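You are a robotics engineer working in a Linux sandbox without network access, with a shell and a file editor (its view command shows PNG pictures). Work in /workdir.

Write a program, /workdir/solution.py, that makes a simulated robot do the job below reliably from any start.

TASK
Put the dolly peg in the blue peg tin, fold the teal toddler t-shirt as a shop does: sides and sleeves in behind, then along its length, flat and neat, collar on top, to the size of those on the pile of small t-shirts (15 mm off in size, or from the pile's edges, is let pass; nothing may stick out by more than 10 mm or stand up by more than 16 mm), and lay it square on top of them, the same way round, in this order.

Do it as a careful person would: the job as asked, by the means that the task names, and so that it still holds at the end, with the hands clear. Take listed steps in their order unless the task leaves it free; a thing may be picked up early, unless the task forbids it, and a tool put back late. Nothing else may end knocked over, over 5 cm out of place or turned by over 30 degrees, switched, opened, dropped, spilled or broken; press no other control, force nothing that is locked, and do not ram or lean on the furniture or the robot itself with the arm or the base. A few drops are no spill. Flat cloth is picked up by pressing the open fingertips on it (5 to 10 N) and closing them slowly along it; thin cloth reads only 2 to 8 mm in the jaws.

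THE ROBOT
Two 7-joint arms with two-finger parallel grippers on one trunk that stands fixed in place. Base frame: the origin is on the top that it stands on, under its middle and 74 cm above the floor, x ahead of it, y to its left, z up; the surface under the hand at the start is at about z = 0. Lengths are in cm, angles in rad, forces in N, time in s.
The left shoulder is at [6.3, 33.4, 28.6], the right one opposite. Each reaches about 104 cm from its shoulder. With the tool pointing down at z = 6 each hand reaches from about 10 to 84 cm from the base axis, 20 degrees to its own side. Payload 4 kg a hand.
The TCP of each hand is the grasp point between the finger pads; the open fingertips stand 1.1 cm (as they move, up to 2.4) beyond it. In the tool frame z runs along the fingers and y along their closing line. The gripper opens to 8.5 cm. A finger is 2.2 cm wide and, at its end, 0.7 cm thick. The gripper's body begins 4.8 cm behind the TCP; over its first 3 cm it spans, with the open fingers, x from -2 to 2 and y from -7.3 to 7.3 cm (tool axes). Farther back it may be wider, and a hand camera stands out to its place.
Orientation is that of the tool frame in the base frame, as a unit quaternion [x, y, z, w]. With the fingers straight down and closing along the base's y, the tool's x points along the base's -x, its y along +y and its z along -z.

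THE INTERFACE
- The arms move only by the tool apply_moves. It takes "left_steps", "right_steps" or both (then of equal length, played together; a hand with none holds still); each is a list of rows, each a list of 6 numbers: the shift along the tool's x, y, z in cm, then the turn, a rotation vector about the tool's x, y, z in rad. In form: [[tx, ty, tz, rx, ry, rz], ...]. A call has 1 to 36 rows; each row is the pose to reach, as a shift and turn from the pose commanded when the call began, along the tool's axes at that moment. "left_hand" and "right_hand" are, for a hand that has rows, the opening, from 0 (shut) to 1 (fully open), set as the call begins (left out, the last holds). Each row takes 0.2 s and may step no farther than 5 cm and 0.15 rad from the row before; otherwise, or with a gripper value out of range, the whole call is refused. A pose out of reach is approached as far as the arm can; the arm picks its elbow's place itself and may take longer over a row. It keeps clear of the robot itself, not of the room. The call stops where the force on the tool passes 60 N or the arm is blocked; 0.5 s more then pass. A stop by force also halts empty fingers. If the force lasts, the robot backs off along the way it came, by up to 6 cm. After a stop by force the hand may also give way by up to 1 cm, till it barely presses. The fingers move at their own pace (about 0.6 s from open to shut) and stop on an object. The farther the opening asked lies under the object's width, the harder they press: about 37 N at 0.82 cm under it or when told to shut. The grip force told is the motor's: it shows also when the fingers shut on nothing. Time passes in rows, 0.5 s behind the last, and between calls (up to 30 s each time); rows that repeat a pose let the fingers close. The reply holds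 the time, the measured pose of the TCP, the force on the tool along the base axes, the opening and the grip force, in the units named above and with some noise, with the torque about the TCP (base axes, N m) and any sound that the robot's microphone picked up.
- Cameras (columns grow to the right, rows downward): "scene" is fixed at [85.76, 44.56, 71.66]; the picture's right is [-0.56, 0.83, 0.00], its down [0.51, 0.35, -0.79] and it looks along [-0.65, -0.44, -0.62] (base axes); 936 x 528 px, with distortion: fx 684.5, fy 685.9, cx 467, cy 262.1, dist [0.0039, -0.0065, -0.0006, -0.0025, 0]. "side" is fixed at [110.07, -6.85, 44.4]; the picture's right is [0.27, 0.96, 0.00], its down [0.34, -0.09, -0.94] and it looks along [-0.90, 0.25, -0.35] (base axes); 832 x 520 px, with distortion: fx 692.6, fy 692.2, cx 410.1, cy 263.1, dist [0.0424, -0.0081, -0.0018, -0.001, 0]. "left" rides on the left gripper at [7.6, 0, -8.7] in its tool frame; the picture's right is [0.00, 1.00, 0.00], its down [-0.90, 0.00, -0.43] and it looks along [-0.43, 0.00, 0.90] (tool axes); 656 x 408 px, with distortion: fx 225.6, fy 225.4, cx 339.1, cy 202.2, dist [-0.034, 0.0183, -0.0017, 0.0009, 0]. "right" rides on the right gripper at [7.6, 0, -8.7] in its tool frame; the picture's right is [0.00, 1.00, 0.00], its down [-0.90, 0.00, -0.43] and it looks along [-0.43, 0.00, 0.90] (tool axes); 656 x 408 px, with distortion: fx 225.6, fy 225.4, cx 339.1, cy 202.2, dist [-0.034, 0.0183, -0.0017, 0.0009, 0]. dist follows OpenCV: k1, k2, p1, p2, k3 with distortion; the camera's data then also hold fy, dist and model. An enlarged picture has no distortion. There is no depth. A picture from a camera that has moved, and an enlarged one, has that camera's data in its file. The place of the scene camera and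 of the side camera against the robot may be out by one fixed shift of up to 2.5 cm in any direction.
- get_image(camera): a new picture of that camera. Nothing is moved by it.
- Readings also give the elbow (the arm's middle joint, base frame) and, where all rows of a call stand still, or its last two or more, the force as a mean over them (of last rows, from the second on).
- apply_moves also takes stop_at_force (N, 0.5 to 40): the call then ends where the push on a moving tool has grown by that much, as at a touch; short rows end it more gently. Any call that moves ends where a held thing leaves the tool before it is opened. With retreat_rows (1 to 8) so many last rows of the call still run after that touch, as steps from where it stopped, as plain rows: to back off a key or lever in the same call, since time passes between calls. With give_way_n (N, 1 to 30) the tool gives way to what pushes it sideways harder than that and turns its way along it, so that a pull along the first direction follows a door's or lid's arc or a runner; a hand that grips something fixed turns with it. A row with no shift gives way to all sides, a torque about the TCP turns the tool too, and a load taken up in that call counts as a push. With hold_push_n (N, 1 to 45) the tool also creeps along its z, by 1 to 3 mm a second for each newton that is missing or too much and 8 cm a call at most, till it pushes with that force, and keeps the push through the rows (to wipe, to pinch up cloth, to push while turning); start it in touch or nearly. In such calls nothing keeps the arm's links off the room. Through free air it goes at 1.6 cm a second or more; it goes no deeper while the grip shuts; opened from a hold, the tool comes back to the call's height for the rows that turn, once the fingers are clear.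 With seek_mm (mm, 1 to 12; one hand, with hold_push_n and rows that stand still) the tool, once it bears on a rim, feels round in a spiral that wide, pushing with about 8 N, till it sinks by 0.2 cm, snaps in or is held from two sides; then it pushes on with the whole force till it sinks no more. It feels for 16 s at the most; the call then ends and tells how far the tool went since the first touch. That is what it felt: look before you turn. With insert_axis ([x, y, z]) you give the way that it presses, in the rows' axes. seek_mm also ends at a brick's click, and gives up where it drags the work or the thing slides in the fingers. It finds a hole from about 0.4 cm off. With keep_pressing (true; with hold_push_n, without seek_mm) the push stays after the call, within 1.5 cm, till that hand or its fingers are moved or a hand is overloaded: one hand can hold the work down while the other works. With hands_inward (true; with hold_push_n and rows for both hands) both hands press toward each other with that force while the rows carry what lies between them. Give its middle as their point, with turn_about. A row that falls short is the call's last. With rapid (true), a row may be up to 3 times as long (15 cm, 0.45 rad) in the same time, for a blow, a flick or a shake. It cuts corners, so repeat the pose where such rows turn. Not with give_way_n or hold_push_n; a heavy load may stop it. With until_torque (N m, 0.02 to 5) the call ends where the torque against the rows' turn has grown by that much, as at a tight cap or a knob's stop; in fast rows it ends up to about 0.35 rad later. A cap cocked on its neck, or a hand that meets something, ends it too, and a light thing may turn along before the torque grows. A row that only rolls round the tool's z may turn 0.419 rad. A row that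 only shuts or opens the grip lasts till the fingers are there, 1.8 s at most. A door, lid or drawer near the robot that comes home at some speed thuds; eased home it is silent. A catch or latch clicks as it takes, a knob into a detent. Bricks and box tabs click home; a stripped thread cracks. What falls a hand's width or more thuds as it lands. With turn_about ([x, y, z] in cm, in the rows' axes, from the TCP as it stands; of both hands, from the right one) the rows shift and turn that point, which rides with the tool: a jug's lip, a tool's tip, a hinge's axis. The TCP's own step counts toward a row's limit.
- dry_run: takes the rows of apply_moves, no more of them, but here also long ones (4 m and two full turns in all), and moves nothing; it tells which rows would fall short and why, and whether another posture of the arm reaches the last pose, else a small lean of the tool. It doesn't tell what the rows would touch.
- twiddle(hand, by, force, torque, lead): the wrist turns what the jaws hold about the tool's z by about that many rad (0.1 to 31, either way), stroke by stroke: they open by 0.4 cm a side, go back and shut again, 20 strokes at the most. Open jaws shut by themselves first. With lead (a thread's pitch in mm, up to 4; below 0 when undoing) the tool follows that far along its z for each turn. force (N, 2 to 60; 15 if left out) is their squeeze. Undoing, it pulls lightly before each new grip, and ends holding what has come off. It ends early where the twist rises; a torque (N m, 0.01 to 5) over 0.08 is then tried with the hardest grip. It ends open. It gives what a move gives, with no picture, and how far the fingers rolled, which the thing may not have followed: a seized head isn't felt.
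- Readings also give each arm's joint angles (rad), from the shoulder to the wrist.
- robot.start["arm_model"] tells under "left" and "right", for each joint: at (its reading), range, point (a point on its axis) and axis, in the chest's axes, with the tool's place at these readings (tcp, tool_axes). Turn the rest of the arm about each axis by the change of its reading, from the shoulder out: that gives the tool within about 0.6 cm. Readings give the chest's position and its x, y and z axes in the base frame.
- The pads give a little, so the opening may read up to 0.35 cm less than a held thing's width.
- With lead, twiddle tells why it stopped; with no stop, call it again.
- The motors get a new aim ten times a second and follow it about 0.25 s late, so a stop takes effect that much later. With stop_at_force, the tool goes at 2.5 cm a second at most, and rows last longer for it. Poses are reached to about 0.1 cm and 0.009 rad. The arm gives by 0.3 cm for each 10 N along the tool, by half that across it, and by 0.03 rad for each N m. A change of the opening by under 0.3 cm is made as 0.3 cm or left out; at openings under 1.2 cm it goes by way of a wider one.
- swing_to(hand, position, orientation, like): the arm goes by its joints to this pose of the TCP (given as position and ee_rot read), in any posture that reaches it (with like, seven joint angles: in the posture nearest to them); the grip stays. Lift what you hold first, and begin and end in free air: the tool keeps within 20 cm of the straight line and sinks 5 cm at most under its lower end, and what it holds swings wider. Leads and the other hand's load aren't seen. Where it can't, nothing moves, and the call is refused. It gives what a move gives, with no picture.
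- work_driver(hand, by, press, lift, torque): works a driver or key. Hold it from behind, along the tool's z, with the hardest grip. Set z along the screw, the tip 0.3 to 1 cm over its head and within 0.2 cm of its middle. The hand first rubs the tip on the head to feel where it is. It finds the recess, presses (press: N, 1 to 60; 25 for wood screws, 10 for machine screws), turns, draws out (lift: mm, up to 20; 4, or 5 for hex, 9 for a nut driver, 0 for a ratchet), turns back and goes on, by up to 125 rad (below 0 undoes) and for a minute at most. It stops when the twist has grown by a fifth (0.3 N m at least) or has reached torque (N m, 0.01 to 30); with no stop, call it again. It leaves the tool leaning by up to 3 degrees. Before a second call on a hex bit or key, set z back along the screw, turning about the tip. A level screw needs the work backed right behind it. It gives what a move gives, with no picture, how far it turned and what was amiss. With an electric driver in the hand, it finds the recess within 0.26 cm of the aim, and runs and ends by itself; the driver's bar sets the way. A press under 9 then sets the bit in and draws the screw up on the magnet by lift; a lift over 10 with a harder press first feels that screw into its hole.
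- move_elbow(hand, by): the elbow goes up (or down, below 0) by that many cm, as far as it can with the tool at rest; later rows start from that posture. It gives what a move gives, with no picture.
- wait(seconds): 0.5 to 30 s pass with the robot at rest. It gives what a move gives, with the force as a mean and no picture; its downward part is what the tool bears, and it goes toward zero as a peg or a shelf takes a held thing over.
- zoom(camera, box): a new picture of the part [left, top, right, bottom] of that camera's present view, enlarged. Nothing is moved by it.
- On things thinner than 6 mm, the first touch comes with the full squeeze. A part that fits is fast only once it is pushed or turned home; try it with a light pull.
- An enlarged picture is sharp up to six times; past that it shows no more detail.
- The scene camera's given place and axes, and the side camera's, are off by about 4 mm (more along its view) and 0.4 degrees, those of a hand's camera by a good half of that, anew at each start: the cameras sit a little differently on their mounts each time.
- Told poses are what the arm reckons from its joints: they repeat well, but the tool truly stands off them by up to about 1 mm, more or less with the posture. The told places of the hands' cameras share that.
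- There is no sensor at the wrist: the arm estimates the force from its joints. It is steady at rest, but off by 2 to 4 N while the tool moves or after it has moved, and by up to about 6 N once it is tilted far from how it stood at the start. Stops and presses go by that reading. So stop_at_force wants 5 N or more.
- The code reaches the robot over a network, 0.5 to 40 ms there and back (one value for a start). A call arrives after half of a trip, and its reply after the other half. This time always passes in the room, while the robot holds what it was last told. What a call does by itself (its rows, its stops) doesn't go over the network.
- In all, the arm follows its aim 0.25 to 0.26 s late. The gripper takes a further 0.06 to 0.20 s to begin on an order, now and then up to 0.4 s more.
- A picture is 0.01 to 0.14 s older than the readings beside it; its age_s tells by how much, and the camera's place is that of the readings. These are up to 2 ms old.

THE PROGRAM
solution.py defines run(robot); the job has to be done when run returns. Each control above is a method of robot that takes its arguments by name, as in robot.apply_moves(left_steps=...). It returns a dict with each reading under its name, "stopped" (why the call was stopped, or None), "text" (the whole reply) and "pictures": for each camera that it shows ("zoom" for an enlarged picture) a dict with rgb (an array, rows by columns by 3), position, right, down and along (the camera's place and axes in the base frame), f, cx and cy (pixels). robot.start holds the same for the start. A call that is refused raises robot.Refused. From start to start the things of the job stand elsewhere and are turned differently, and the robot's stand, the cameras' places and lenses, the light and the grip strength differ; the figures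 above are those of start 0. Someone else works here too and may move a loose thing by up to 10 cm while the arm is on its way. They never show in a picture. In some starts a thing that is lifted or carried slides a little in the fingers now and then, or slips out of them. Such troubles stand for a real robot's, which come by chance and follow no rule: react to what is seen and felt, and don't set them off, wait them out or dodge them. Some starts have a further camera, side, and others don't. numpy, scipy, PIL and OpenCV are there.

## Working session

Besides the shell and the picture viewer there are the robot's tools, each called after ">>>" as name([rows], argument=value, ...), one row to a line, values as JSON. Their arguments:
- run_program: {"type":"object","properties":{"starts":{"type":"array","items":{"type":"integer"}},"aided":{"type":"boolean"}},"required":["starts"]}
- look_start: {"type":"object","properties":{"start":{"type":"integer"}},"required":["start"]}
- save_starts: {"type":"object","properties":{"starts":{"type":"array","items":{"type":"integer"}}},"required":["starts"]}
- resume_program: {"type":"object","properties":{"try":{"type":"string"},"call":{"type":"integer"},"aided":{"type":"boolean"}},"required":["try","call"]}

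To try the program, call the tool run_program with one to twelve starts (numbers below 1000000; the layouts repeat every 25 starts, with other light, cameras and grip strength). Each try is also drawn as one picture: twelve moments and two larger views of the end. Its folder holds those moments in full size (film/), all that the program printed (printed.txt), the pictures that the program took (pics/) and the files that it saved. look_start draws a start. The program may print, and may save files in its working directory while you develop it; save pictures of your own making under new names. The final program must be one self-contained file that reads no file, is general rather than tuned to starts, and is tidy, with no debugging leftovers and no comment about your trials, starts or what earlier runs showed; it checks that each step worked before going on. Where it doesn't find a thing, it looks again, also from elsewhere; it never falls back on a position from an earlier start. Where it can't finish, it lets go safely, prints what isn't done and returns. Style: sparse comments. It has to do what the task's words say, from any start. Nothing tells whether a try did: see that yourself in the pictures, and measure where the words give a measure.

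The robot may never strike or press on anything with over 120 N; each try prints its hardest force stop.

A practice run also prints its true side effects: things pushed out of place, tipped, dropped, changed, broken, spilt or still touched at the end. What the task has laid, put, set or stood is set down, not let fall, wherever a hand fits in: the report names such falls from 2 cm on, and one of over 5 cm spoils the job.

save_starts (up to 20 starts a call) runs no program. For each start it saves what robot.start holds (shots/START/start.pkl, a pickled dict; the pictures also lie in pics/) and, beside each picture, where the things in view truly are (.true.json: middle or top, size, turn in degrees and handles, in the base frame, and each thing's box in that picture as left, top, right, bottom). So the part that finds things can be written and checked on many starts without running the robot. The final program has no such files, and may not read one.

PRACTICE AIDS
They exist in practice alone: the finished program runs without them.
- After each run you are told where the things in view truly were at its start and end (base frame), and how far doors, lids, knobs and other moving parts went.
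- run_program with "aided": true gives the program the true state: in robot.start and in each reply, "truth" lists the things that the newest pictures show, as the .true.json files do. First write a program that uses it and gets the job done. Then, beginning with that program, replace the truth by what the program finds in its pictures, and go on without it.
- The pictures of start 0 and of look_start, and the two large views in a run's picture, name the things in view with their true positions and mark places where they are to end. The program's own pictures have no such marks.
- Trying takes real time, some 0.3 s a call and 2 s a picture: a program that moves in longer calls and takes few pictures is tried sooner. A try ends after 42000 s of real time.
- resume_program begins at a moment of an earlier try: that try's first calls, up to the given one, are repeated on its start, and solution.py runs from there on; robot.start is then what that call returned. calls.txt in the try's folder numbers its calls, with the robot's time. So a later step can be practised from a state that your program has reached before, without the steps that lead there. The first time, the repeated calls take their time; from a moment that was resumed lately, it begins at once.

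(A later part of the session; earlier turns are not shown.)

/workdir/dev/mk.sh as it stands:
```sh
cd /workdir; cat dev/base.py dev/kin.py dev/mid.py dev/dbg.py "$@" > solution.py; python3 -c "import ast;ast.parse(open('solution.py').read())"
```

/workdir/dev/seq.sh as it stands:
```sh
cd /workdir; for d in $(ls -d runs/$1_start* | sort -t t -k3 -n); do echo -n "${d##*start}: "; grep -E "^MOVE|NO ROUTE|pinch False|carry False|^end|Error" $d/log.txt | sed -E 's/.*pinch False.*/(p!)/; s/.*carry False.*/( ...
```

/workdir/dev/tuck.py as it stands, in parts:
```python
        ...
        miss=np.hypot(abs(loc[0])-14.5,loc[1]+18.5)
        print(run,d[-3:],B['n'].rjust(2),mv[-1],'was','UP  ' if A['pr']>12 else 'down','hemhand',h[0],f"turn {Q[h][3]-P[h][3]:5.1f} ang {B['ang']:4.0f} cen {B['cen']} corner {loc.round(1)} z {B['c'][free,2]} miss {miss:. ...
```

```bash
cd /workdir; grep -v "^        tee" runs/036_start502/log.txt | cut -c1-330 | head -24; echo; grep -h CANNOT runs/036_start5{02,12,18,24,27,37,43}/log.txt | cut -c1-300 | sed 's/(1 is at the shoulder)//' | awk 'NR%12==1' | head -20
```

```text
variant None
   CANNOT left hand would fall short: row 16 (row 16: the arm would meet the robot's body; short by 1.6 cm and 0.035 rad; no clear posture reaches the last pose from here) {'left': [-2.8, 1.2, 35.8, 1.3, -0.0, -0.2], 'right': [46.0, -51.0, 26.0, 2.7, 0.0, 0.0]}
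   CANNOT left hand would fall short: row 15, 16 (row 15: the arm would meet the robot's body; short by 0.5 cm and 0.017 rad; no clear posture reaches the last pose from here) {'left': [-2.8, 1.2, 35.8, 1.3, -0.0, -0.2], 'right': [46.0, -51.0, 26.0, 2.7, 0.0, 0.0]}
   CANNOT left hand would fall short: row 16 (row 16: the arm would meet the robot's body; short by 1.3 cm and 0.035 rad; no clear posture reaches the last pose from here) {'left': [-2.8, 1.2, 35.8, 1.3, -0.0, -0.2], 'right': [46.0, -51.0, 26.0, 2.7, 0.0, 0.0]}
   CANNOT left hand would fall short: row 16 (row 16: the arm would meet the robot's body; short by 1.7 cm and 0.035 rad; no clear posture reaches the last pose from here) {'left': [-2.8, 1.2, 35.8, 1.3, -0.0, -0.2], 'right': [46.0, -51.0, 26.0, 2.7, 0.0, 0.0]}
   CANNOT left hand would fall short: row 16 (row 16: the arm would meet the robot's body; short by 2.5 cm and 0.052 rad; no clear posture reaches the last pose from here) {'left': [-2.8, 1.2, 35.8, 1.3, -0.0, -0.2], 'right': [46.0, -51.0, 26.0, 2.7, 0.0, 0.0]}
   CANNOT left hand would fall short: row 16 (row 16: the arm would meet the robot's body; short by 1.3 cm and 0.035 rad; no clear posture reaches the last pose from here) {'left': [-2.8, 1.2, 35.8, 1.3, -0.0, -0.2], 'right': [46.0, -51.0, 26.0, 2.7, 0.0, 0.0]}
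tin [58.95, -25.02] 107.7 [8.3, 15.2] true [59.0, -24.9, 1.8] -72.0 [15.0, 8.0, 3.5]
peg seen [44.8, -16.9] 248 true {'name': 'dolly peg', 'centre': [44.8, -16.9, 0.8], 'size': [9.0, 1.4, 1.5], 'yaw': -115.0, 'tilt': 0, 'foot_top_z': [0.0, 1.5]}
[   69r  45.5s] peg move False  | l [46.0, 51.0, 28.4] w8.53 g0.1 F[0.8, 1.2, 1.2] | r [39.3, -19.1, 35.2] w8.53 g0.1 F[0.7, 0.9, 0.6]
   swing left [32.5, 27.2, 45.8, 2.9, 0.2, -0.0] True
   swing right [32.5, -27.2, 45.8, 3.4, 0.2, 0.0] True
   CANNOT left hand would fall short: row 16 (row 16: the arm would meet the robot's body; short by 1.0 cm and 0.017 rad; no clear posture reaches the last pose from here; it does with the tool turned by [0.07, 0.244, -0.052] rad about the base axes) {'left': [-2.8, 1.2, 35.8, 1.3, -0.0, -0.2], 'right': [46.0, -51.0, 26.0, 2.7, 
   CANNOT left hand would fall short: row 16 (row 16: the arm would meet the robot's body; short by 1.9 cm and 0.035 rad; no clear posture reaches the last pose from here; it does with the tool turned by [0.07, 0.244, -0.052] rad about the base axes) {'left': [-2.8, 1.2, 35.8, 1.3, -0.0, -0.2], 'right': [46.0, -51.0, 26.0, 2.7, 
   CANNOT left hand would fall short: row 16 (row 16: the arm would meet the robot's body; short by 0.7 cm and 0.017 rad; no clear posture reaches the last pose from here; it does with the tool turned by [0.07, 0.244, -0.052] rad about the base axes) {'left': [-2.8, 1.2, 35.8, 1.3, -0.0, -0.2], 'right': [46.0, -51.0, 26.0, 2.7, 
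   swing left [46.0, 51.0, 26.0, 3.6, 0.0, 0.0] True
   swing right [46.0, -51.0, 26.0, 2.7, 0.0, 0.0] True
   CANNOT left hand would fall short: row 16 (row 16: the arm would meet the robot's body; short by 1.7 cm and 0.035 rad; no clear posture reaches the last pose from here) {'left': [-2.8, 1.2, 35.8, 1.3, -0.0, -0.2], 'right': [46.0, -51.0, 26.0, 2.7, 0.0, 0.0]}
   CANNOT left hand would fall short: row 16 (row 16: the arm would meet the robot's body; short by 2.6 cm and 0.052 rad; no clear posture reaches the last pose from here) {'left': [-2.8, 1.2, 35.8, 1.3, -0.0, -0.2], 'right': [46.0, -51.0, 26.0, 2.7, 0.0, 0.0]}
   CANNOT left hand would fall short: row 16 (row 16: the arm would meet the robot's body; short by 1.2 cm and 0.035 rad; no clear posture reaches the last pose from here) {'left': [-2.8, 1.2, 35.8, 1.3, -0.0, -0.2], 'right': [46.0, -51.0, 26.0, 2.7, 0.0, 0.0]}
tin [58.96, -25.01] 107.7 [8.2, 15.2] true [59.0, -24.9, 1.8] -72.0 [15.0, 8.0, 3.5]
in tin False
tin [58.96, -25.03] 107.7 [8.2, 15.2] true [59.0, -24.9, 1.8] -72.0 [15.0, 8.0, 3.5]
peg seen [44.8, -16.9] 248 true {'name': 'dolly peg', 'centre': [44.8, -16.9, 0.8], 'size': [9.0, 1.4, 1.5], 'yaw': -115.0, 'tilt': 0, 'foot_top_z': [0.0, 1.5]}

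   CANNOT left hand would fall short: row 16 (row 16: the arm would meet the robot's body; short by 1.6 cm and 0.035 rad; no clear posture reaches the last pose from here) {'left': [-2.8, 1.2, 35.8, 1.3, -0.0, -0.2], 'right': [46.0, -51.0, 26.0, 2.7, 0.0, 0.0]}
   CANNOT left hand would fall short: row 16 (row 16: the arm would meet the robot's body; short by 1.9 cm and 0.035 rad; no clear posture reaches the last pose from here) {'left': [-2.8, 0.9, 35.8, 1.3, -0.0, -0.2], 'right': [46.0, -51.0, 26.0, 2.7, 0.0, 0.0]}
   CANNOT left hand would fall short: row 16 (row 16: the arm would meet the robot's body; short by 1.5 cm and 0.035 rad; no clear posture reaches the last pose from here) {'left': [-2.8, 1.2, 35.8, 1.3, -0.0, -0.2], 'right': [46.0, -51.0, 26.0, 2.7, 0.0, 0.0]}
   CANNOT left hand would fall short: row 16 (row 16: the arm would meet the robot's body; short by 2.0 cm and 0.052 rad; no clear posture reaches the last pose from here) {'left': [-2.6, 0.8, 35.8, 1.3, -0.0, -0.2], 'right': [46.0, -51.0, 26.0, 2.7, 0.0, 0.0]}
   CANNOT left hand would fall short: row 16 (row 16: the arm would meet the robot's body; short by 1.8 cm and 0.035 rad; no clear posture reaches the last pose from here) {'left': [-2.6, 0.7, 35.8, 1.3, -0.0, -0.2], 'right': [46.0, -51.0, 26.0, 2.7, 0.0, 0.0]}
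   CANNOT left hand would fall short: row 14, 16 (row 14: the arm would meet the robot's body; short by 1.2 cm and 0.035 rad; no clear posture reaches the last pose from here) {'left': [-2.6, 0.7, 35.8, 1.3, -0.0, -0.2], 'right': [46.0, -51.0, 26.0, 2.7, 0.0, 0.0]}
   CANNOT left hand would fall short: row 16 (row 16: the arm would meet the robot's body; short by 2.0 cm and 0.052 rad; no clear posture reaches the last pose from here) {'left': [-2.6, 0.7, 35.8, 1.3, -0.0, -0.2], 'right': [46.0, -51.0, 26.0, 2.7, 0.0, 0.0]}
   CANNOT left hand would fall short: row 16 (row 16: the arm would meet the robot's body; short by 1.6 cm and 0.035 rad; no clear posture reaches the last pose from here) {'left': [-2.4, 0.8, 35.8, 1.3, -0.0, -0.2], 'right': [46.0, -51.0, 26.0, 2.7, 0.0, 0.0]}
   CANNOT left hand would fall short: row 16 (row 16: the arm would meet the robot's body; short by 1.7 cm and 0.035 rad; no clear posture reaches the last pose from here) {'left': [-2.4, 0.8, 35.8, 1.3, -0.0, -0.2], 'right': [46.0, -51.0, 26.0, 2.7, 0.0, 0.0]}
   CANNOT left hand would fall short: row 16 (row 16: the arm would meet the robot's body; short by 1.7 cm and 0.035 rad; no clear posture reaches the last pose from here) {'left': [-2.4, 0.8, 35.8, 1.3, -0.0, -0.2], 'right': [46.0, -51.0, 26.0, 2.7, 0.0, 0.0]}
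   CANNOT left hand would fall short: row 16 (row 16: the arm would meet the robot's body; short by 1.6 cm and 0.035 rad; no clear posture reaches the last pose from here) {'left': [-2.8, 1.2, 35.8, 1.3, -0.0, -0.2], 'right': [46.0, -51.0, 26.0, 2.7, 0.0, 0.0]}
   CANNOT left hand would fall short: row 16 (row 16: the arm would meet the robot's body; short by 1.4 cm and 0.035 rad; no clear posture reaches the last pose from here) {'left': [-2.8, 1.2, 35.8, 1.3, -0.0, -0.2], 'right': [46.0, -51.0, 26.0, 2.7, 0.0, 0.0]}
   CANNOT left hand would fall short: row 16 (row 16: the arm would meet the robot's body; short by 1.9 cm and 0.035 rad; no clear posture reaches the last pose from here) {'left': [-2.8, 0.9, 35.8, 1.3, -0.0, -0.2], 'right': [46.0, -51.0, 26.0, 2.7, 0.0, 0.0]}
   CANNOT left hand would fall short: row 16 (row 16: the arm would meet the robot's body; short by 1.1 cm and 0.017 rad; no clear posture reaches the last pose from here; it does with the tool turned by [0.14, 0.489, -0.087] rad about the base axes) {'left': [-2.8, 1.2, 35.8, 1.3, -0.0, -0.2], 'rig
   CANNOT left hand would fall short: row 16 (row 16: the arm would meet the robot's body; short by 1.6 cm and 0.035 rad; no clear posture reaches the last pose from here; it does with the tool turned by [0.14, 0.506, -0.087] rad about the base axes) {'left': [-2.5, 1.2, 35.8, 1.3, -0.0, -0.2], 'rig
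   CANNOT left hand would fall short: row 16 (row 16: the arm would meet the robot's body; short by 1.2 cm and 0.017 rad; no clear posture reaches the last pose from here; it does with the tool turned by [-0.262, 0.454, -0.07] rad about the base axes) {'left': [-2.4, 1.3, 35.8, 1.3, -0.0, -0.2], 'ri
   CANNOT left hand would fall short: row 16 (row 16: the arm would meet the robot's body; short by 0.8 cm and 0.017 rad; no clear posture reaches the last pose from here; it does with the tool turned by [0.07, 0.244, -0.052] rad about the base axes) {'left': [-2.4, 1.3, 35.8, 1.3, -0.0, -0.2], 'rig
   CANNOT left hand would fall short: row 16 (row 16: the arm would meet the robot's body; short by 0.8 cm and 0.017 rad; no clear posture reaches the last pose from here; it does with the tool turned by [0.07, 0.244, -0.052] rad about the base axes) {'left': [-2.4, 1.3, 35.8, 1.3, -0.0, -0.2], 'rig
```

```bash
cd /workdir; sed -i "s/print(run,d\[-3:\]/print((re.findall(r'VAR (\\\\S+ \\\\S+)',a) or ['- -'])[-1].ljust(8),run,d[-3:]/" dev/tuck.py; python3 dev/tuck.py 036 | sort -k1,1 -k2,2n -s | cut -c1-150; sh dev/seq.sh 036
```

```text
0 5      036 509  5 open was down hemhand l turn   0.0 ang  331 cen [36.3  7.2] corner [ 12.6 -18. ] z 0.3 miss 2.0  mis 0.48
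0 5      036 509 11 open was down hemhand l turn   0.1 ang  327 cen [37.6  5.5] corner [ 13.8 -17.8] z 0.2 miss 0.9  mis 0.43
0 5      036 509 22 open was down hemhand r turn   1.5 ang  123 cen [37.8  5.2] corner [ 14.2 -18.9] z 0.3 miss 0.5  mis 0.37
0 5      036 521  6 open was down hemhand l turn  -2.6 ang  205 cen [41.3  4.1] corner [  4.1 -13. ] z 0.2 miss 11.8 TUCK mis 1.01
0 5      036 521 12 open was down hemhand r turn   2.5 ang  202 cen [41.   5.5] corner [-12.7 -16. ] z 0.2 miss 3.1 TUCK mis 0.45
0 5      036 521 18 open was UP   hemhand r turn   1.2 ang   66 cen [37.2  1.4] corner [ 10.7 -16. ] z 0.2 miss 4.5 TUCK mis 0.38
0 5      036 521 25 open was down hemhand r turn   1.3 ang   65 cen [37.8  2.2] corner [ -7.1 -14.2] z 0.2 miss 8.6 TUCK mis 0.37
0 5      036 522 11 open was down hemhand r turn  -1.2 ang   60 cen [34.1 -2.9] corner [ 14.2 -17.1] z 0.7 miss 1.5  mis 0.22
0 5      036 522 17 open was UP   hemhand r turn   1.5 ang  102 cen [35.9 -1.5] corner [ -8.2 -15.7] z 0.2 miss 6.9 TUCK mis 0.4
0 5      036 522 23 open was down hemhand l turn   1.3 ang    1 cen [31.3 -1.3] corner [ -7.9 -15.8] z 0.5 miss 7.2 TUCK mis 0.48
0 5      036 534 12 open was down hemhand l turn   0.8 ang  252 cen [38.4  7.7] corner [-14.4 -18.4] z 0.6 miss 0.2  mis 0.38
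0 5      036 534 18 open was UP   hemhand l turn   0.6 ang   31 cen [40.5  6.8] corner [-13.9 -16.6] z 1.2 miss 2.0  mis 0.33
0 5      036 534 25 open was down hemhand l turn  -2.2 ang  211 cen [39.6 10.4] corner [-10.3 -16. ] z 0.7 miss 4.9 TUCK mis 0.47
0 5      036 546 17 open was down hemhand r turn   1.4 ang   70 cen [37.1  1.8] corner [-13.8 -16.7] z 0.5 miss 1.9  mis 0.34
0 5      036 546 24 open was UP   hemhand l turn  -1.7 ang  277 cen [37.4  1. ] corner [-12.7 -17.7] z 0.2 miss 1.9  mis 0.46
0 10     036 509 10 open was UP   hemhand l turn   2.0 ang  319 cen [37.2  6.2] corner [ 13.8 -18.3] z 0.2 miss 0.7  mis 0.34
0 10     036 509 16 open was down hemhand l turn   0.3 ang    4 cen [ 49.1 -26.6] corner [-14.  -17.2] z 0.6 miss 1.4  mis 1.77
0 10     036 521 11 open was UP   hemhand r turn  -2.2 ang   59 cen [39.8  0.6] corner [-13.5 -14.1] z 0.3 miss 4.6 TUCK mis 0.59
0 10     036 521 17 open was down hemhand l turn   1.9 ang  355 cen [35.7  1.3] corner [-14.1 -18.7] z 0.2 miss 0.4  mis 0.23
0 10     036 521 24 open was down hemhand r turn  -2.5 ang  349 cen [34.3  5. ] corner [ 14.2 -18.9] z 0.2 miss 0.5  mis 0.34
0 10     036 522 10 open was down hemhand r turn   2.5 ang  162 cen [37.1 -1.3] corner [ 14.4 -19.1] z 0.2 miss 0.6  mis 0.26
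0 10     036 522 16 open was down hemhand r turn  -0.4 ang  341 cen [37.5  3.7] corner [ 13.5 -18. ] z 0.2 miss 1.1  mis 0.37
0 10     036 522 22 open was down hemhand l turn   1.5 ang  248 cen [39.7  5.4] corner [ 13.2 -16.8] z 0.3 miss 2.1  mis 0.48
0 10     036 534 10 open was UP   hemhand l turn  -1.7 ang  196 cen [40.8 10.2] corner [ -9.  -14.3] z 0.2 miss 6.9 TUCK mis 0.45
0 10     036 534 17 open was down hemhand l turn   0.5 ang  322 cen [37.   7.1] corner [ 12.3 -14. ] z 0.2 miss 5.0 TUCK mis 0.5
0 10     036 534 24 open was UP   hemhand l turn   1.9 ang  340 cen [33.6  7.7] corner [ -9.7 -14.7] z 0.8 miss 6.2 TUCK mis 0.47
0 10     036 546 10 open was down hemhand r turn   2.5 ang  157 cen [39.2 10. ] corner [-14.2 -17.8] z 0.2 miss 0.8  mis 0.32
0 10     036 546 22 open was UP   hemhand r turn   1.2 ang   59 cen [38.5  0.2] corner [ -8.4 -16.5] z 1.1 miss 6.4 TUCK mis 0.58
0.13 5   036 509  6 open was UP   hemhand l turn  -0.7 ang  267 cen [37.6  9.8] corner [ 13.8 -18.2] z 0.5 miss 0.8  mis 0.32
0.13 5   036 509 12 open was down hemhand l turn  -2.1 ang  195 cen [40.6  8.3] corner [-12.9 -17.6] z 0.8 miss 1.9  mis 0.31
0.13 5   036 509 23 open was down hemhand r turn  -0.2 ang  118 cen [39.   1.4] corner [ 13.7 -19.2] z 0.8 miss 1.0  mis 0.47
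0.13 5   036 521  7 open was UP   hemhand l turn  -0.3 ang  211 cen [36.6  5.3] corner [-13.7 -18.3] z 0.3 miss 0.9  mis 0.4
0.13 5   036 521 13 open was down hemhand l turn   2.8 ang  358 cen [33.9  3.8] corner [ -9.9 -17.8] z 0.2 miss 4.7 TUCK mis 0.37
0.13 5   036 521 19 open was UP   hemhand r turn  -0.6 ang   57 cen [40.8  1.2] corner [-10.2 -14.9] z 0.2 miss 5.6 TUCK mis 0.4
0.13 5   036 522  6 open was down hemhand r turn  -0.7 ang  337 cen [37.2  3.7] corner [ 13.7 -17. ] z 0.9 miss 1.7  mis 0.55
0.13 5   036 522 12 open was UP   hemhand r turn  -0.8 ang   43 cen [34.1 -0.6] corner [-10.6 -17.4] z 0.2 miss 4.0 TUCK mis 0.47
0.13 5   036 522 18 open was down hemhand r turn   0.6 ang  128 cen [38.  -0.5] corner [-13.6 -18.2] z 1.2 miss 1.0  mis 0.37
0.13 5   036 522 25 open was UP   hemhand l turn  -2.3 ang  193 cen [38.4  4.1] corner [-13.9 -18.5] z 1.2 miss 0.6  mis 0.27
0.13 5   036 534  6 open was down hemhand l turn  -2.2 ang  201 cen [39.8  8.8] corner [-13.8 -16.8] z 0.8 miss 1.9  mis 0.38
0.13 5   036 534 13 open was down hemhand l turn  -0.6 ang  194 cen [38.3  8.3] corner [ 13.8 -17.3] z 0.2 miss 1.4  mis 0.35
0.13 5   036 534 19 open was down hemhand r turn   1.9 ang  132 cen [36.5  6.5] corner [-13.4 -18.2] z 1.0 miss 1.1  mis 0.34
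0.13 5   036 546  6 open was down hemhand l turn  -0.9 ang  299 cen [38.1  4.7] corner [ 14.4 -19.3] z 0.2 miss 0.8  mis 0.69
0.13 5   036 546 18 open was down hemhand r turn  -0.1 ang   57 cen [39.6  1.4] corner [-12.5 -17.2] z 1.0 miss 2.4  mis 0.49
0.13 5   036 546 25 open was down hemhand l turn  -0.5 ang  222 cen [38.7  2.2] corner [ 12.5 -18.3] z 0.2 miss 2.0  mis 0.41
0.26 5   036 509  7 open was down hemhand l turn   0.6 ang  320 cen [37.5  4. ] corner [ 13.5 -19. ] z 0.2 miss 1.2  mis 0.36
0.26 5   036 509 13 open was down hemhand l turn   0.3 ang  199 cen [40.5  8.7] corner [-13.4 -17.8] z 0.6 miss 1.3  mis 0.35
0.26 5   036 509 24 open was down hemhand r turn  -0.1 ang  124 cen [37.9  3.3] corner [ 14.2 -19.1] z 0.2 miss 0.7  mis 0.37
0.26 5   036 521  8 open was down hemhand l turn   2.4 ang    8 cen [35.6  5.1] corner [-14.3 -18.3] z 0.4 miss 0.3  mis 0.39
0.26 5   036 521 14 open was down hemhand l turn  -1.2 ang  269 cen [37.3  5.2] corner [ 14.3 -18.3] z 0.7 miss 0.3  mis 0.24
0.26 5   036 521 21 open was down hemhand r turn   2.4 ang  138 cen [39.2  1.3] corner [ 14.  -18.4] z 0.2 miss 0.5  mis 0.3
0.26 5   036 522  7 open was UP   hemhand l turn  -1.9 ang  235 cen [34.  2.] corner [-11.2 -16.9] z 0.2 miss 3.6 TUCK mis 0.69
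0.26 5   036 522 13 open was down hemhand r turn   0.3 ang   43 cen [35.2 -0.7] corner [-13.9 -18.2] z 1.2 miss 0.7  mis 0.37
0.26 5   036 522 19 open was down hemhand r turn  -0.2 ang  102 cen [35.  -0.2] corner [ 13.2 -17.2] z 0.2 miss 1.8  mis 0.45
0.26 5   036 522 26 open was UP   hemhand r turn  -2.4 ang   33 cen [32.8 -0.4] corner [ 13.7 -18.1] z 1.2 miss 0.9  mis 0.22
0.26 5   036 534  7 open was down hemhand l turn   1.2 ang  254 cen [40.7  7.1] corner [ 12.  -16.6] z 0.2 miss 3.1 TUCK mis 0.6
0.26 5   036 534 14 open was UP   hemhand l turn   2.0 ang  323 cen [38.2  3.9] corner [ 13.6 -18. ] z 0.8 miss 1.0  mis 0.37
0.26 5   036 534 20 open was down hemhand r turn  -0.2 ang  116 cen [43.6 -2.2] corner [ -3.2 -17. ] z 0.5 miss 11.4 TUCK mis 1.07
0.26 5   036 546  7 open was down hemhand l turn  -0.1 ang  283 cen [38.3  2.2] corner [ 14.1 -17.9] z 0.2 miss 0.7  mis 0.27
0.26 5   036 546 13 open was down hemhand r turn  -0.8 ang  128 cen [40.7 -2.2] corner [ 14.5 -18.4] z 0.2 miss 0.1  mis 0.49
0.26 5   036 546 19 open was down hemhand r turn   0.5 ang   68 cen [37.6  1.6] corner [ 13.8 -17.9] z 0.4 miss 0.9  mis 0.34
0.26 10  036 509  8 open was down hemhand l turn   0.1 ang  340 cen [33.8  6.1] corner [-13.8 -17.9] z 1.1 miss 0.9  mis 0.76
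0.26 10  036 509 14 open was down hemhand l turn   1.9 ang  321 cen [36.3  5.2] corner [ 14.2 -19. ] z 0.2 miss 0.6  mis 0.31
0.26 10  036 509 25 open was down hemhand r turn  -2.2 ang  339 cen [37.3  6.7] corner [ 14.  -17.3] z 0.5 miss 1.3  mis 0.27
0.26 10  036 521  9 open was UP   hemhand r turn   1.4 ang   69 cen [38.1  0.4] corner [ 13.9 -19.1] z 0.7 miss 0.9  mis 0.34
0.26 10  036 521 15 open was UP   hemhand l turn  -0.9 ang  237 cen [35.5  4.2] corner [-14.2 -17.6] z 0.6 miss 1.0  mis 0.32
0.26 10  036 521 22 open was down hemhand r turn  -1.8 ang   20 cen [44.   5.4] corner [ -9.4 -16.9] z 0.2 miss 5.3 TUCK mis 0.49
0.26 10  036 522  8 open was down hemhand l turn  -0.1 ang  213 cen [38.2 -2.1] corner [ 13.6 -17.3] z 0.2 miss 1.5  mis 0.58
0.26 10  036 522 14 open was down hemhand r turn   1.0 ang   84 cen [36.7 -0.6] corner [-13.4 -18.3] z 1.1 miss 1.2  mis 0.42
0.26 10  036 522 20 open was UP   hemhand r turn   0.2 ang  104 cen [35.6 -5.8] corner [-12.5 -16.2] z 1.2 miss 3.1 TUCK mis 0.58
0.26 10  036 534  8 open was UP   hemhand l turn   1.3 ang  348 cen [31.   7.3] corner [-13.9 -18.6] z 1.3 miss 0.6  mis 0.42
0.26 10  036 534 15 open was UP   hemhand l turn  -1.2 ang  234 cen [38.1 10.1] corner [ 13.9 -18.8] z 0.8 miss 0.7  mis 0.33
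0.26 10  036 534 22 open was down hemhand l turn  -0.0 ang  341 cen [34.   7.1] corner [ 13.9 -18.6] z 0.6 miss 0.6  mis 0.29
0.26 10  036 546  8 open was UP   hemhand l turn  -0.1 ang  288 cen [36.8  4.9] corner [ 13.9 -18.3] z 0.2 miss 0.6  mis 0.3
0.26 10  036 546 14 open was down hemhand r turn  -2.2 ang  345 cen [32.4  6.6] corner [ 11.2 -17.6] z 0.2 miss 3.4 TUCK mis 0.39
0.26 10  036 546 20 open was UP   hemhand r turn   1.2 ang  154 cen [38.1  2.6] corner [-14.  -17.9] z 1.1 miss 0.8  mis 0.39
0.38 5   036 509  9 open was UP   hemhand l turn  -1.5 ang  238 cen [38.  11.9] corner [-14.  -17.1] z 0.2 miss 1.5  mis 1.08
0.38 5   036 509 15 open was down hemhand l turn   0.1 ang  328 cen [39.1  4.4] corner [ 13.2 -16.2] z 0.3 miss 2.7 TUCK mis 0.45
0.38 5   036 521 10 open was down hemhand r turn   1.7 ang  149 cen [38.2  5.1] corner [ 11.7 -18.2] z 0.2 miss 2.8 TUCK mis 0.29
0.38 5   036 521 16 open was down hemhand l turn  -0.8 ang  208 cen [41.8  3.9] corner [ 14.4 -17.9] z 0.3 miss 0.7  mis 0.59
0.38 5   036 521 23 open was down hemhand r turn   2.4 ang  130 cen [41.8  8. ] corner [-14.5 -18.5] z 0.2 miss 0.0  mis 0.38
0.38 5   036 522  9 open was UP   hemhand l turn   2.7 ang   19 cen [35.3 -2.3] corner [-13.6 -18.7] z 1.2 miss 0.9  mis 0.3
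0.38 5   036 522 15 open was down hemhand r turn  -0.6 ang   32 cen [36.4 -1.5] corner [ -9.5 -17.9] z 0.2 miss 5.0 TUCK mis 0.66
0.38 5   036 522 21 open was UP   hemhand r turn   1.5 ang  166 cen [39.7 -1.5] corner [ 12.4 -18.7] z 0.3 miss 2.1  mis 1.18
0.38 5   036 534  9 open was down hemhand l turn  -1.8 ang  259 cen [37.4 12. ] corner [-14.6 -17.1] z 0.2 miss 1.4  mis 0.4
0.38 5   036 534 16 open was down hemhand l turn   2.0 ang  327 cen [38.6  2.7] corner [-14.1 -17.5] z 1.2 miss 1.0  mis 0.63
0.38 5   036 534 23 open was UP   hemhand l turn  -2.1 ang  198 cen [41.7 12.8] corner [-14.2 -17.2] z 0.2 miss 1.3  mis 0.66
0.38 5   036 546  9 open was UP   hemhand l turn   1.4 ang   19 cen [38.1  5.6] corner [-13.7 -17.7] z 1.4 miss 1.1  mis 0.56
0.38 5   036 546 15 open was UP   hemhand l turn   0.1 ang  336 cen [37.3  4.4] corner [ 14.1 -18.4] z 1.0 miss 0.4  mis 0.35
0.38 5   036 546 21 open was down hemhand r turn  -2.8 ang  347 cen [36.8  5.7] corner [ 13.8 -18.3] z 0.4 miss 0.8  mis 0.44
502: end 286 Not finished (the peg could not be put in the tin): the peg 
509: kite hung cuffs open open open open open open NR NR open open open open NR NR open open kite kite hung kite hung open open open open end 3644 Not finished (dev limit): the t-shirt is not neatly folded o
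512: end 283 Not finished (the peg could not be put in the tin): the peg 
518: end 235 Not finished (the peg could not be put in the tin): the peg 
521: kite kite kite hung open open open open open open open open open open open open open open cuffs open open open open open end 3443 Not finished (dev limit): the t-shirt is not neatly folded o
522: kite hung cuffs open open open open open open open open open open open open open open open open open open cuffs open open end 3651 Not finished (dev limit): the t-shirt is not neatly folded o
524: end 293 Not finished (the peg could not be put in the tin): the peg 
527: end 286 Not finished (the peg could not be put in the tin): the peg 
534: kite hung kite hung open open open open open cuffs open open open open open open open open open cuffs open open open open end 3383 Not finished (dev limit): the t-shirt is not neatly folded o
537: end 322 Not finished (the peg could not be put in the tin): the peg 
543: end 275 Not finished (the peg could not be put in the tin): the peg 
546: kite kite hung cuffs open open open open open open (p!) open (p!) open open open NR NR cuffs open open open open open open cuffs open open end 3301 Not finished (dev limit): the t-shirt is not neatly folded o
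```

```bash
cd /workdir && ls && wc -l src/* && cat src/mk.sh && cat src/v2.txt src/v3.txt
```

```text
cache
dev
old
old1
old2
old3
pics
q.txt
runs
shots
solution.py
src
start0
v
   260 src/a_core.py
   263 src/b_see.py
   153 src/c_shirt.py
   230 src/d_plan.py
    50 src/e10.py
    27 src/e8.py
    86 src/e9.py
   173 src/e_work.py
   189 src/f_peg.py
   306 src/g_fold.py
    20 src/h_run.py
     1 src/mk.sh
    30 src/v1.txt
     1 src/v2.txt
    24 src/v3.txt
    56 src/x1.txt
    28 src/x2.txt
    18 src/x3.txt
    34 src/x4.txt
    28 src/z_dbg.py
  1977 total
cd /workdir/src; cat [a-y]_*.py z_dbg.py "$@" > ../solution.py; python3 -c "import ast;ast.parse(open('../solution.py').read())"
LIMIT=(18,5400)
LIMIT=(24,4300)
TV=[(0,5),(0.13,5),(0.26,5),(0.26,10),(0.38,5),(0,10)]
_oof=ShirtWork.open_or_fold
def oof(self,cloth):
    lie=cloth.lie(self.catalogue); G=globals(); rng=self.__dict__.setdefault('rng',np.random.default_rng(startno()))
    if lie.misfit<1.2 and cloth.area>720:
        tips={s:self.side_tips(cloth,lie,s) for s in BOTH}
        miss={s:norm([t.point for t in tips[s]]-lie.place(CORNERS*(s,1))) for s in BOTH}
        cover={s:np.array([lie.covered(p) for p in CORNERS*(s,1)]) for s in BOTH}
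        ok=[s for s in BOTH if cover[s][0]<-1 and cover[s][1]<1 and miss[s][0]<3.5]
        if ok:
            side=min(ok,key=lambda s:miss[s].max()+rng.uniform(0,1.5)); hold=hold_corners(cloth,tips[side]); span=self.span(lie,hold)
            self.n=getattr(self,'n',startno())+1; tilt,G['DRAG']=TV[self.n%len(TV)]
            lead=(-side if cloth.print_area>12 else side)*(1 if rng.random()<.7 else -1)
            held=(SIDE_RIMS[0]+EDGE_INSET*SIDE_IN+np.outer((0,span),unit(CUFF-HEM)))*(lead,1)
            way=-along(heading(SIDE_IN)+tilt)*(lead,1); depth=42-8*tilt; a0=rng.uniform(0,6.3)
            keys=lambda f:laying(hold,f.place(held),f.way([way]),depth)
            later=lambda f:self.outlook(pinching(hold_side(f,lead)))+1.5*(1+np.cos(f.angle[:,0]-a0))
            log('VAR',tilt,DRAG,'miss',fm(miss[side]))
            done=self.make(self.lays('open',hold,[(PATTERN,1)],keys,later,(0,0))); G['DRAG']=5
            if done: return
    _oof(self,cloth)
ShirtWork.open_or_fold=oof
ShirtWork.first_fold=lambda *a:[]
```

```bash
cd /workdir && cat src/a_core.py
```

```text
"""Puts the peg in its tin, spreads and folds the t-shirt, and lays it on the pile. Lengths are in cm."""
import contextlib
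import copy
import itertools
import math
from collections import namedtuple

import cv2
import numpy as np
from scipy import ndimage, optimize
from scipy.spatial.transform import Rotation as Rot

SIDES = ("left", "right")
OTHER = {"left": "right", "right": "left"}
SIGN = {"left": 1, "right": -1}
UP = np.array([0.0, 0.0, 1.0])
OPEN = 8.5
TIP = 2.4
CAMERA_AT = np.array([7.6, 0.0, -8.7 - TIP])
UPPER, FORE, HAND, SHOULDER_Z = 42.1, 31.4, 31.0 + TIP, 28.6


class Trouble(Exception):
    """The job can't go on."""


def xy(p):
    return np.array(p[:2], float)


def at(p, z):
    return np.array([p[0], p[1], z], float)


def norm(v):
    return np.linalg.norm(v, axis=-1)


def unit(v):
    return np.asarray(v, float) / (norm(v)[..., None] + 1e-12)


def dot(a, b):
    return (np.asarray(a) * b).sum(-1)


def wrap(a):
    return (a + math.pi) % (2 * math.pi) - math.pi


def heading(v):
    return np.arctan2(v[..., 1], v[..., 0])


def along(a):
    return np.stack([np.cos(a), np.sin(a)], -1)


def left_of(v):
    return np.stack([-v[..., 1], v[..., 0]], -1)


class Frame(namedtuple("Frame", "centre angle")):
    """A frame on the table. Its points are (across, along): to the right of its heading, and with it."""

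    def way(self, v):
        v, ahead = np.asarray(v, float), along(self.angle)
        return v[..., 1:] * ahead - v[..., :1] * left_of(ahead)

    def place(self, p):
        return self.centre + self.way(p)

    def local(self, p):
        d, ahead = np.asarray(p) - self.centre, along(self.angle)
        return np.stack([-dot(d, left_of(ahead)), dot(d, ahead)], -1)


def pose(p, z, yaw, lean=(0.0, 0.0)):
    """A hand's pose: its fingertips' place, the way its camera faces (not wrapped), and the fingers' lean from straight down."""
    p, lean = np.asarray(p, float), np.asarray(lean, float)
    return np.stack(np.broadcast_arrays(p[..., 0], p[..., 1], z, yaw, lean[..., 0], lean[..., 1]), -1)


def rotation(q):
    return Rot.from_rotvec([q[5], -q[4], 0]) * Rot.from_euler("z", q[3]) * Rot.from_quat([0, 1, 0, 0])


def pointing(q):
    tilt = norm(q[..., 4:])[..., None]
    return np.concatenate([q[..., 4:] * np.sinc(tilt / math.pi), -np.cos(tilt)], -1)


def tcp(q):
    return q[:3] - TIP * pointing(q)


def raised(q, by):
    return q + [0, 0, by, 0, 0, 0]


class Arm:
    """A rough model of an arm with its elbow up, good for ranking plans."""

    RADII = np.array([5.0] * 3 + [5.2] * 4 + [4.8] * 3 + [4.6] * 4 + [3.0, 3.0, 1.8, 2.8], np.float32)
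    HAND_BALLS = slice(10, None)

    def __init__(self, base):
        self.base, self.shoulder = base, at(base, SHOULDER_Z)

    def inward(self, p):
        """The yaw that has the wrist in the middle of its range."""
        return heading(p[..., :2] - self.base) + math.pi

    def joints(self, q):
        """Elbow and wrist, and how far the arm is from each end of its reach."""
        way = pointing(q)
        wrist = q[..., :3] - HAND * way
        span = norm(wrist - self.shoulder)
        ahead = unit(wrist - self.shoulder)
        cos = np.clip((UPPER ** 2 + span ** 2 - FORE ** 2) / (2 * UPPER * span), -1, 1)[..., None]
        elbow = self.shoulder + UPPER * (cos * ahead + np.sqrt(1 - cos ** 2) * unit(UP - ahead * ahead[..., 2:]))
        bend = np.arccos(np.clip(dot(unit(wrist - elbow), way), -1, 1))
        out = norm(wrist[..., :2] - self.base)
        return elbow, wrist, np.stack([span - 25.5, 70.5 - span, (1.92 - bend) * 30, out - 14], -1)

    def twist(self, q):
        return self.inward(self.joints(q)[1]) - q[..., 3]

    def balls(self, q):
        elbow, wrist, _ = self.joints(q)
        way, tip = pointing(q), q[..., :3]
        side = np.concatenate([-along(q[..., 3]), 0 * tip[..., :1]], -1)
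        side = unit(side - way * dot(side, way)[..., None])
        jaw = np.cross(way, side)
        points = [0 * tip + at(self.base, z) for z in (8, 18, SHOULDER_Z)]
        points += [self.shoulder + (elbow - self.shoulder) * t for t in (0.25, 0.5, 0.75, 1)]
        points += [elbow + (wrist - elbow) * t for t in (0.33, 0.67, 1)]
        points += [tip - way * d for d in (28, 23, 18, 13)]
        points += [tip - way * 8 + jaw * 2.8, tip - way * 8 - jaw * 2.8, tip - way * 2, tip - way * 12 + side * 7.6]
        return np.stack(points, -2)

    def eye_pose(self, over, distance=58):
        """The pose that has the camera look at a place from as nearly above as it can, past the fingers."""
        out, tries = unit(over - self.base), []
        for tilt in sorted(np.arange(-10, 17) * 0.05, key=abs):
            q = pose(over - out * distance * math.sin(tilt), distance * math.cos(tilt), self.inward(over), out * (tilt + 0.17))
            q[:3] -= rotation(q).apply(CAMERA_AT)
            tries.append(q)
        return max(tries, key=lambda q: min(*self.joints(q)[2], 1.5))


class Bot:
    """The robot, moved by poses of its fingertips."""

    def __init__(self, robot):
        self.robot, self.last = robot, robot.start
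        start = robot.start if "arm_model" in robot.start else dev_model()  # DEV
        self.arm = {s: Arm(xy(start["arm_model"][s]["point"][0]) + xy(start["chest position"])) for s in SIDES}
        self.cmd = {s: self.measured(s) for s in SIDES}

    def measured(self, s):
        turn = Rot.from_quat(self.last[s + "_ee_rot"])
        way = turn.apply(UP)
        tip = self.last[s + "_position"] + TIP * way
        lean = unit(way[:2]) * math.acos(np.clip(-way[2], -1, 1))
        yaw = heading((Rot.from_rotvec([-lean[1], lean[0], 0]) * turn).apply([-1, 0, 0]))
        joints = self.last[s + "_joint angles"]
        near = self.arm[s].inward(tip - HAND * way) - SIGN[s] * (joints[6] + joints[4] * math.cos(joints[5]))
        return pose(tip, tip[2], near + wrap(yaw - near), lean)

    def resync(self):
        """In free air: takes up where the hands are, if that isn't where they were sent."""
        for s in SIDES:
            miss = self.measured(s) - self.cmd[s]
            if norm(miss[:3]) > 0.6 or norm(miss[3:]) > 0.035:
                self.cmd[s] = self.measured(s)

    def contorted(self, s):
        return abs(self.last[s + "_joint angles"][2]) > 1.2

    def width(self, s):
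        return self.last[s + "_width"]

    def rows(self, paths):
        args = {}
        for s, path in paths.items():
            back, turns = rotation(self.cmd[s]).inv(), [np.zeros(3)]
            for q in path:
                turn = (back * rotation(q)).as_rotvec()
                turns.append(min((turn, turn - 2 * math.pi * unit(turn)), key=lambda t: norm(t - turns[-1])))
            shifts = back.apply([tcp(q) - tcp(self.cmd[s]) for q in path])
            args[s + "_steps"] = np.c_[shifts, turns[1:]].round(4).tolist()
        return args

    def steps(self, paths, step, turn):
        """The paths from where the hands are now, cut into rows no longer than step and turn."""
        paths = {s: np.vstack([self.cmd[s], path]) for s, path in paths.items()}
        gaps = np.array([np.diff(path, axis=0) for path in paths.values()])
        need = np.maximum(norm(gaps[..., :3]) / step, (np.abs(gaps[..., 3]) + norm(gaps[..., 4:])) / turn).max(0)
        counts = np.maximum(1, np.ceil(need)).astype(int)
        return {s: np.vstack([np.linspace(a, b, n + 1)[1:] for a, b, n in zip(path, path[1:], counts)])
                for s, path in paths.items()}

    def go(self, paths, step=4.6, grip=None, **options):
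        """Moves the hands in step through their poses; True if they got to the end."""
        paths = self.steps(paths, step, 0.145)
        hands = {s + "_hand": min(1.0, width / OPEN) for s, width in (grip or {}).items()}
        turns = max(np.ptp(np.r_[self.cmd[s][3], path[:, 3]]) for s, path in paths.items())
        count = 36 if turns < 2.7 else 18
        for i in range(0, len(next(iter(paths.values()))), count):
            part = {s: path[i:i + count] for s, path in paths.items()}
            self.last = self.robot.apply_moves(**self.rows(part), **hands, **options)
            cut = bool(self.last["stopped"]) or "out of reach" in self.last["text"]
            for s, path in part.items():
                self.cmd[s] = self.measured(s) if cut else path[-1]
            if cut:
                return False
        return True

    def can(self, paths):
        rows = self.rows(self.steps(paths, 25, 1.5))
        self.verdict = self.robot.dry_run(**{name: steps[:36] for name, steps in rows.items()})["text"]  # DEV
        return "fall short" not in self.verdict

    def grip(self, widths):
        return self.go({s: [self.cmd[s]] for s in widths}, grip=widths)

    def swing(self, s, q):
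        arm = self.arm[s]
        like = [-SIGN[s] * float(heading(xy(q) - arm.base)), 0.3, 0.0, 1.3, 0.0, 1.4, SIGN[s] * float(arm.twist(q))]
        try:
            self.last = self.robot.swing_to(hand=s, position=tcp(q).tolist(), orientation=rotation(q).as_quat().tolist(), like=like)
        except self.robot.Refused:
            return False
        self.cmd[s] = self.measured(s)
        return not self.last["stopped"]

    def picture(self, camera):
        return self.robot.get_image(camera=camera)["pictures"][camera]

    def zoom(self, camera, picture, centre, radius):
        ring = centre + radius * along(np.arange(12) * math.pi / 6)
        uv = np.nan_to_num(project(picture, np.c_[ring, np.zeros(12)]))
        size = np.array(picture["rgb"].shape[1::-1])
        low = np.clip(uv.min(0), 0, size - 40)
        box = np.r_[low, np.clip(uv.max(0), low + 40, size)]
        return self.robot.zoom(camera=camera, box=box.astype(int).tolist())["pictures"]["zoom"]


def project(picture, points):
    d = np.asarray(points, float) - picture["position"]
    z = d @ picture["along"]
    z = np.where(z < 1, np.nan, z)
    x, y = d @ picture["right"] / z, d @ picture["down"] / z
    k = picture.get("dist")
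    if k is not None:
        r2 = x * x + y * y
        g = np.where(r2 < 4, 1 + k[0] * r2 + k[1] * r2 ** 2 + k[4] * r2 ** 3, np.nan)
        x, y = x * g + 2 * k[2] * x * y + k[3] * (r2 + 2 * x * x), y * g + k[2] * (r2 + 2 * y * y) + 2 * k[3] * x * y
    return np.stack([picture["cx"] + picture["f"] * x, picture["cy"] + picture.get("fy", picture["f"]) * y], -1)
```

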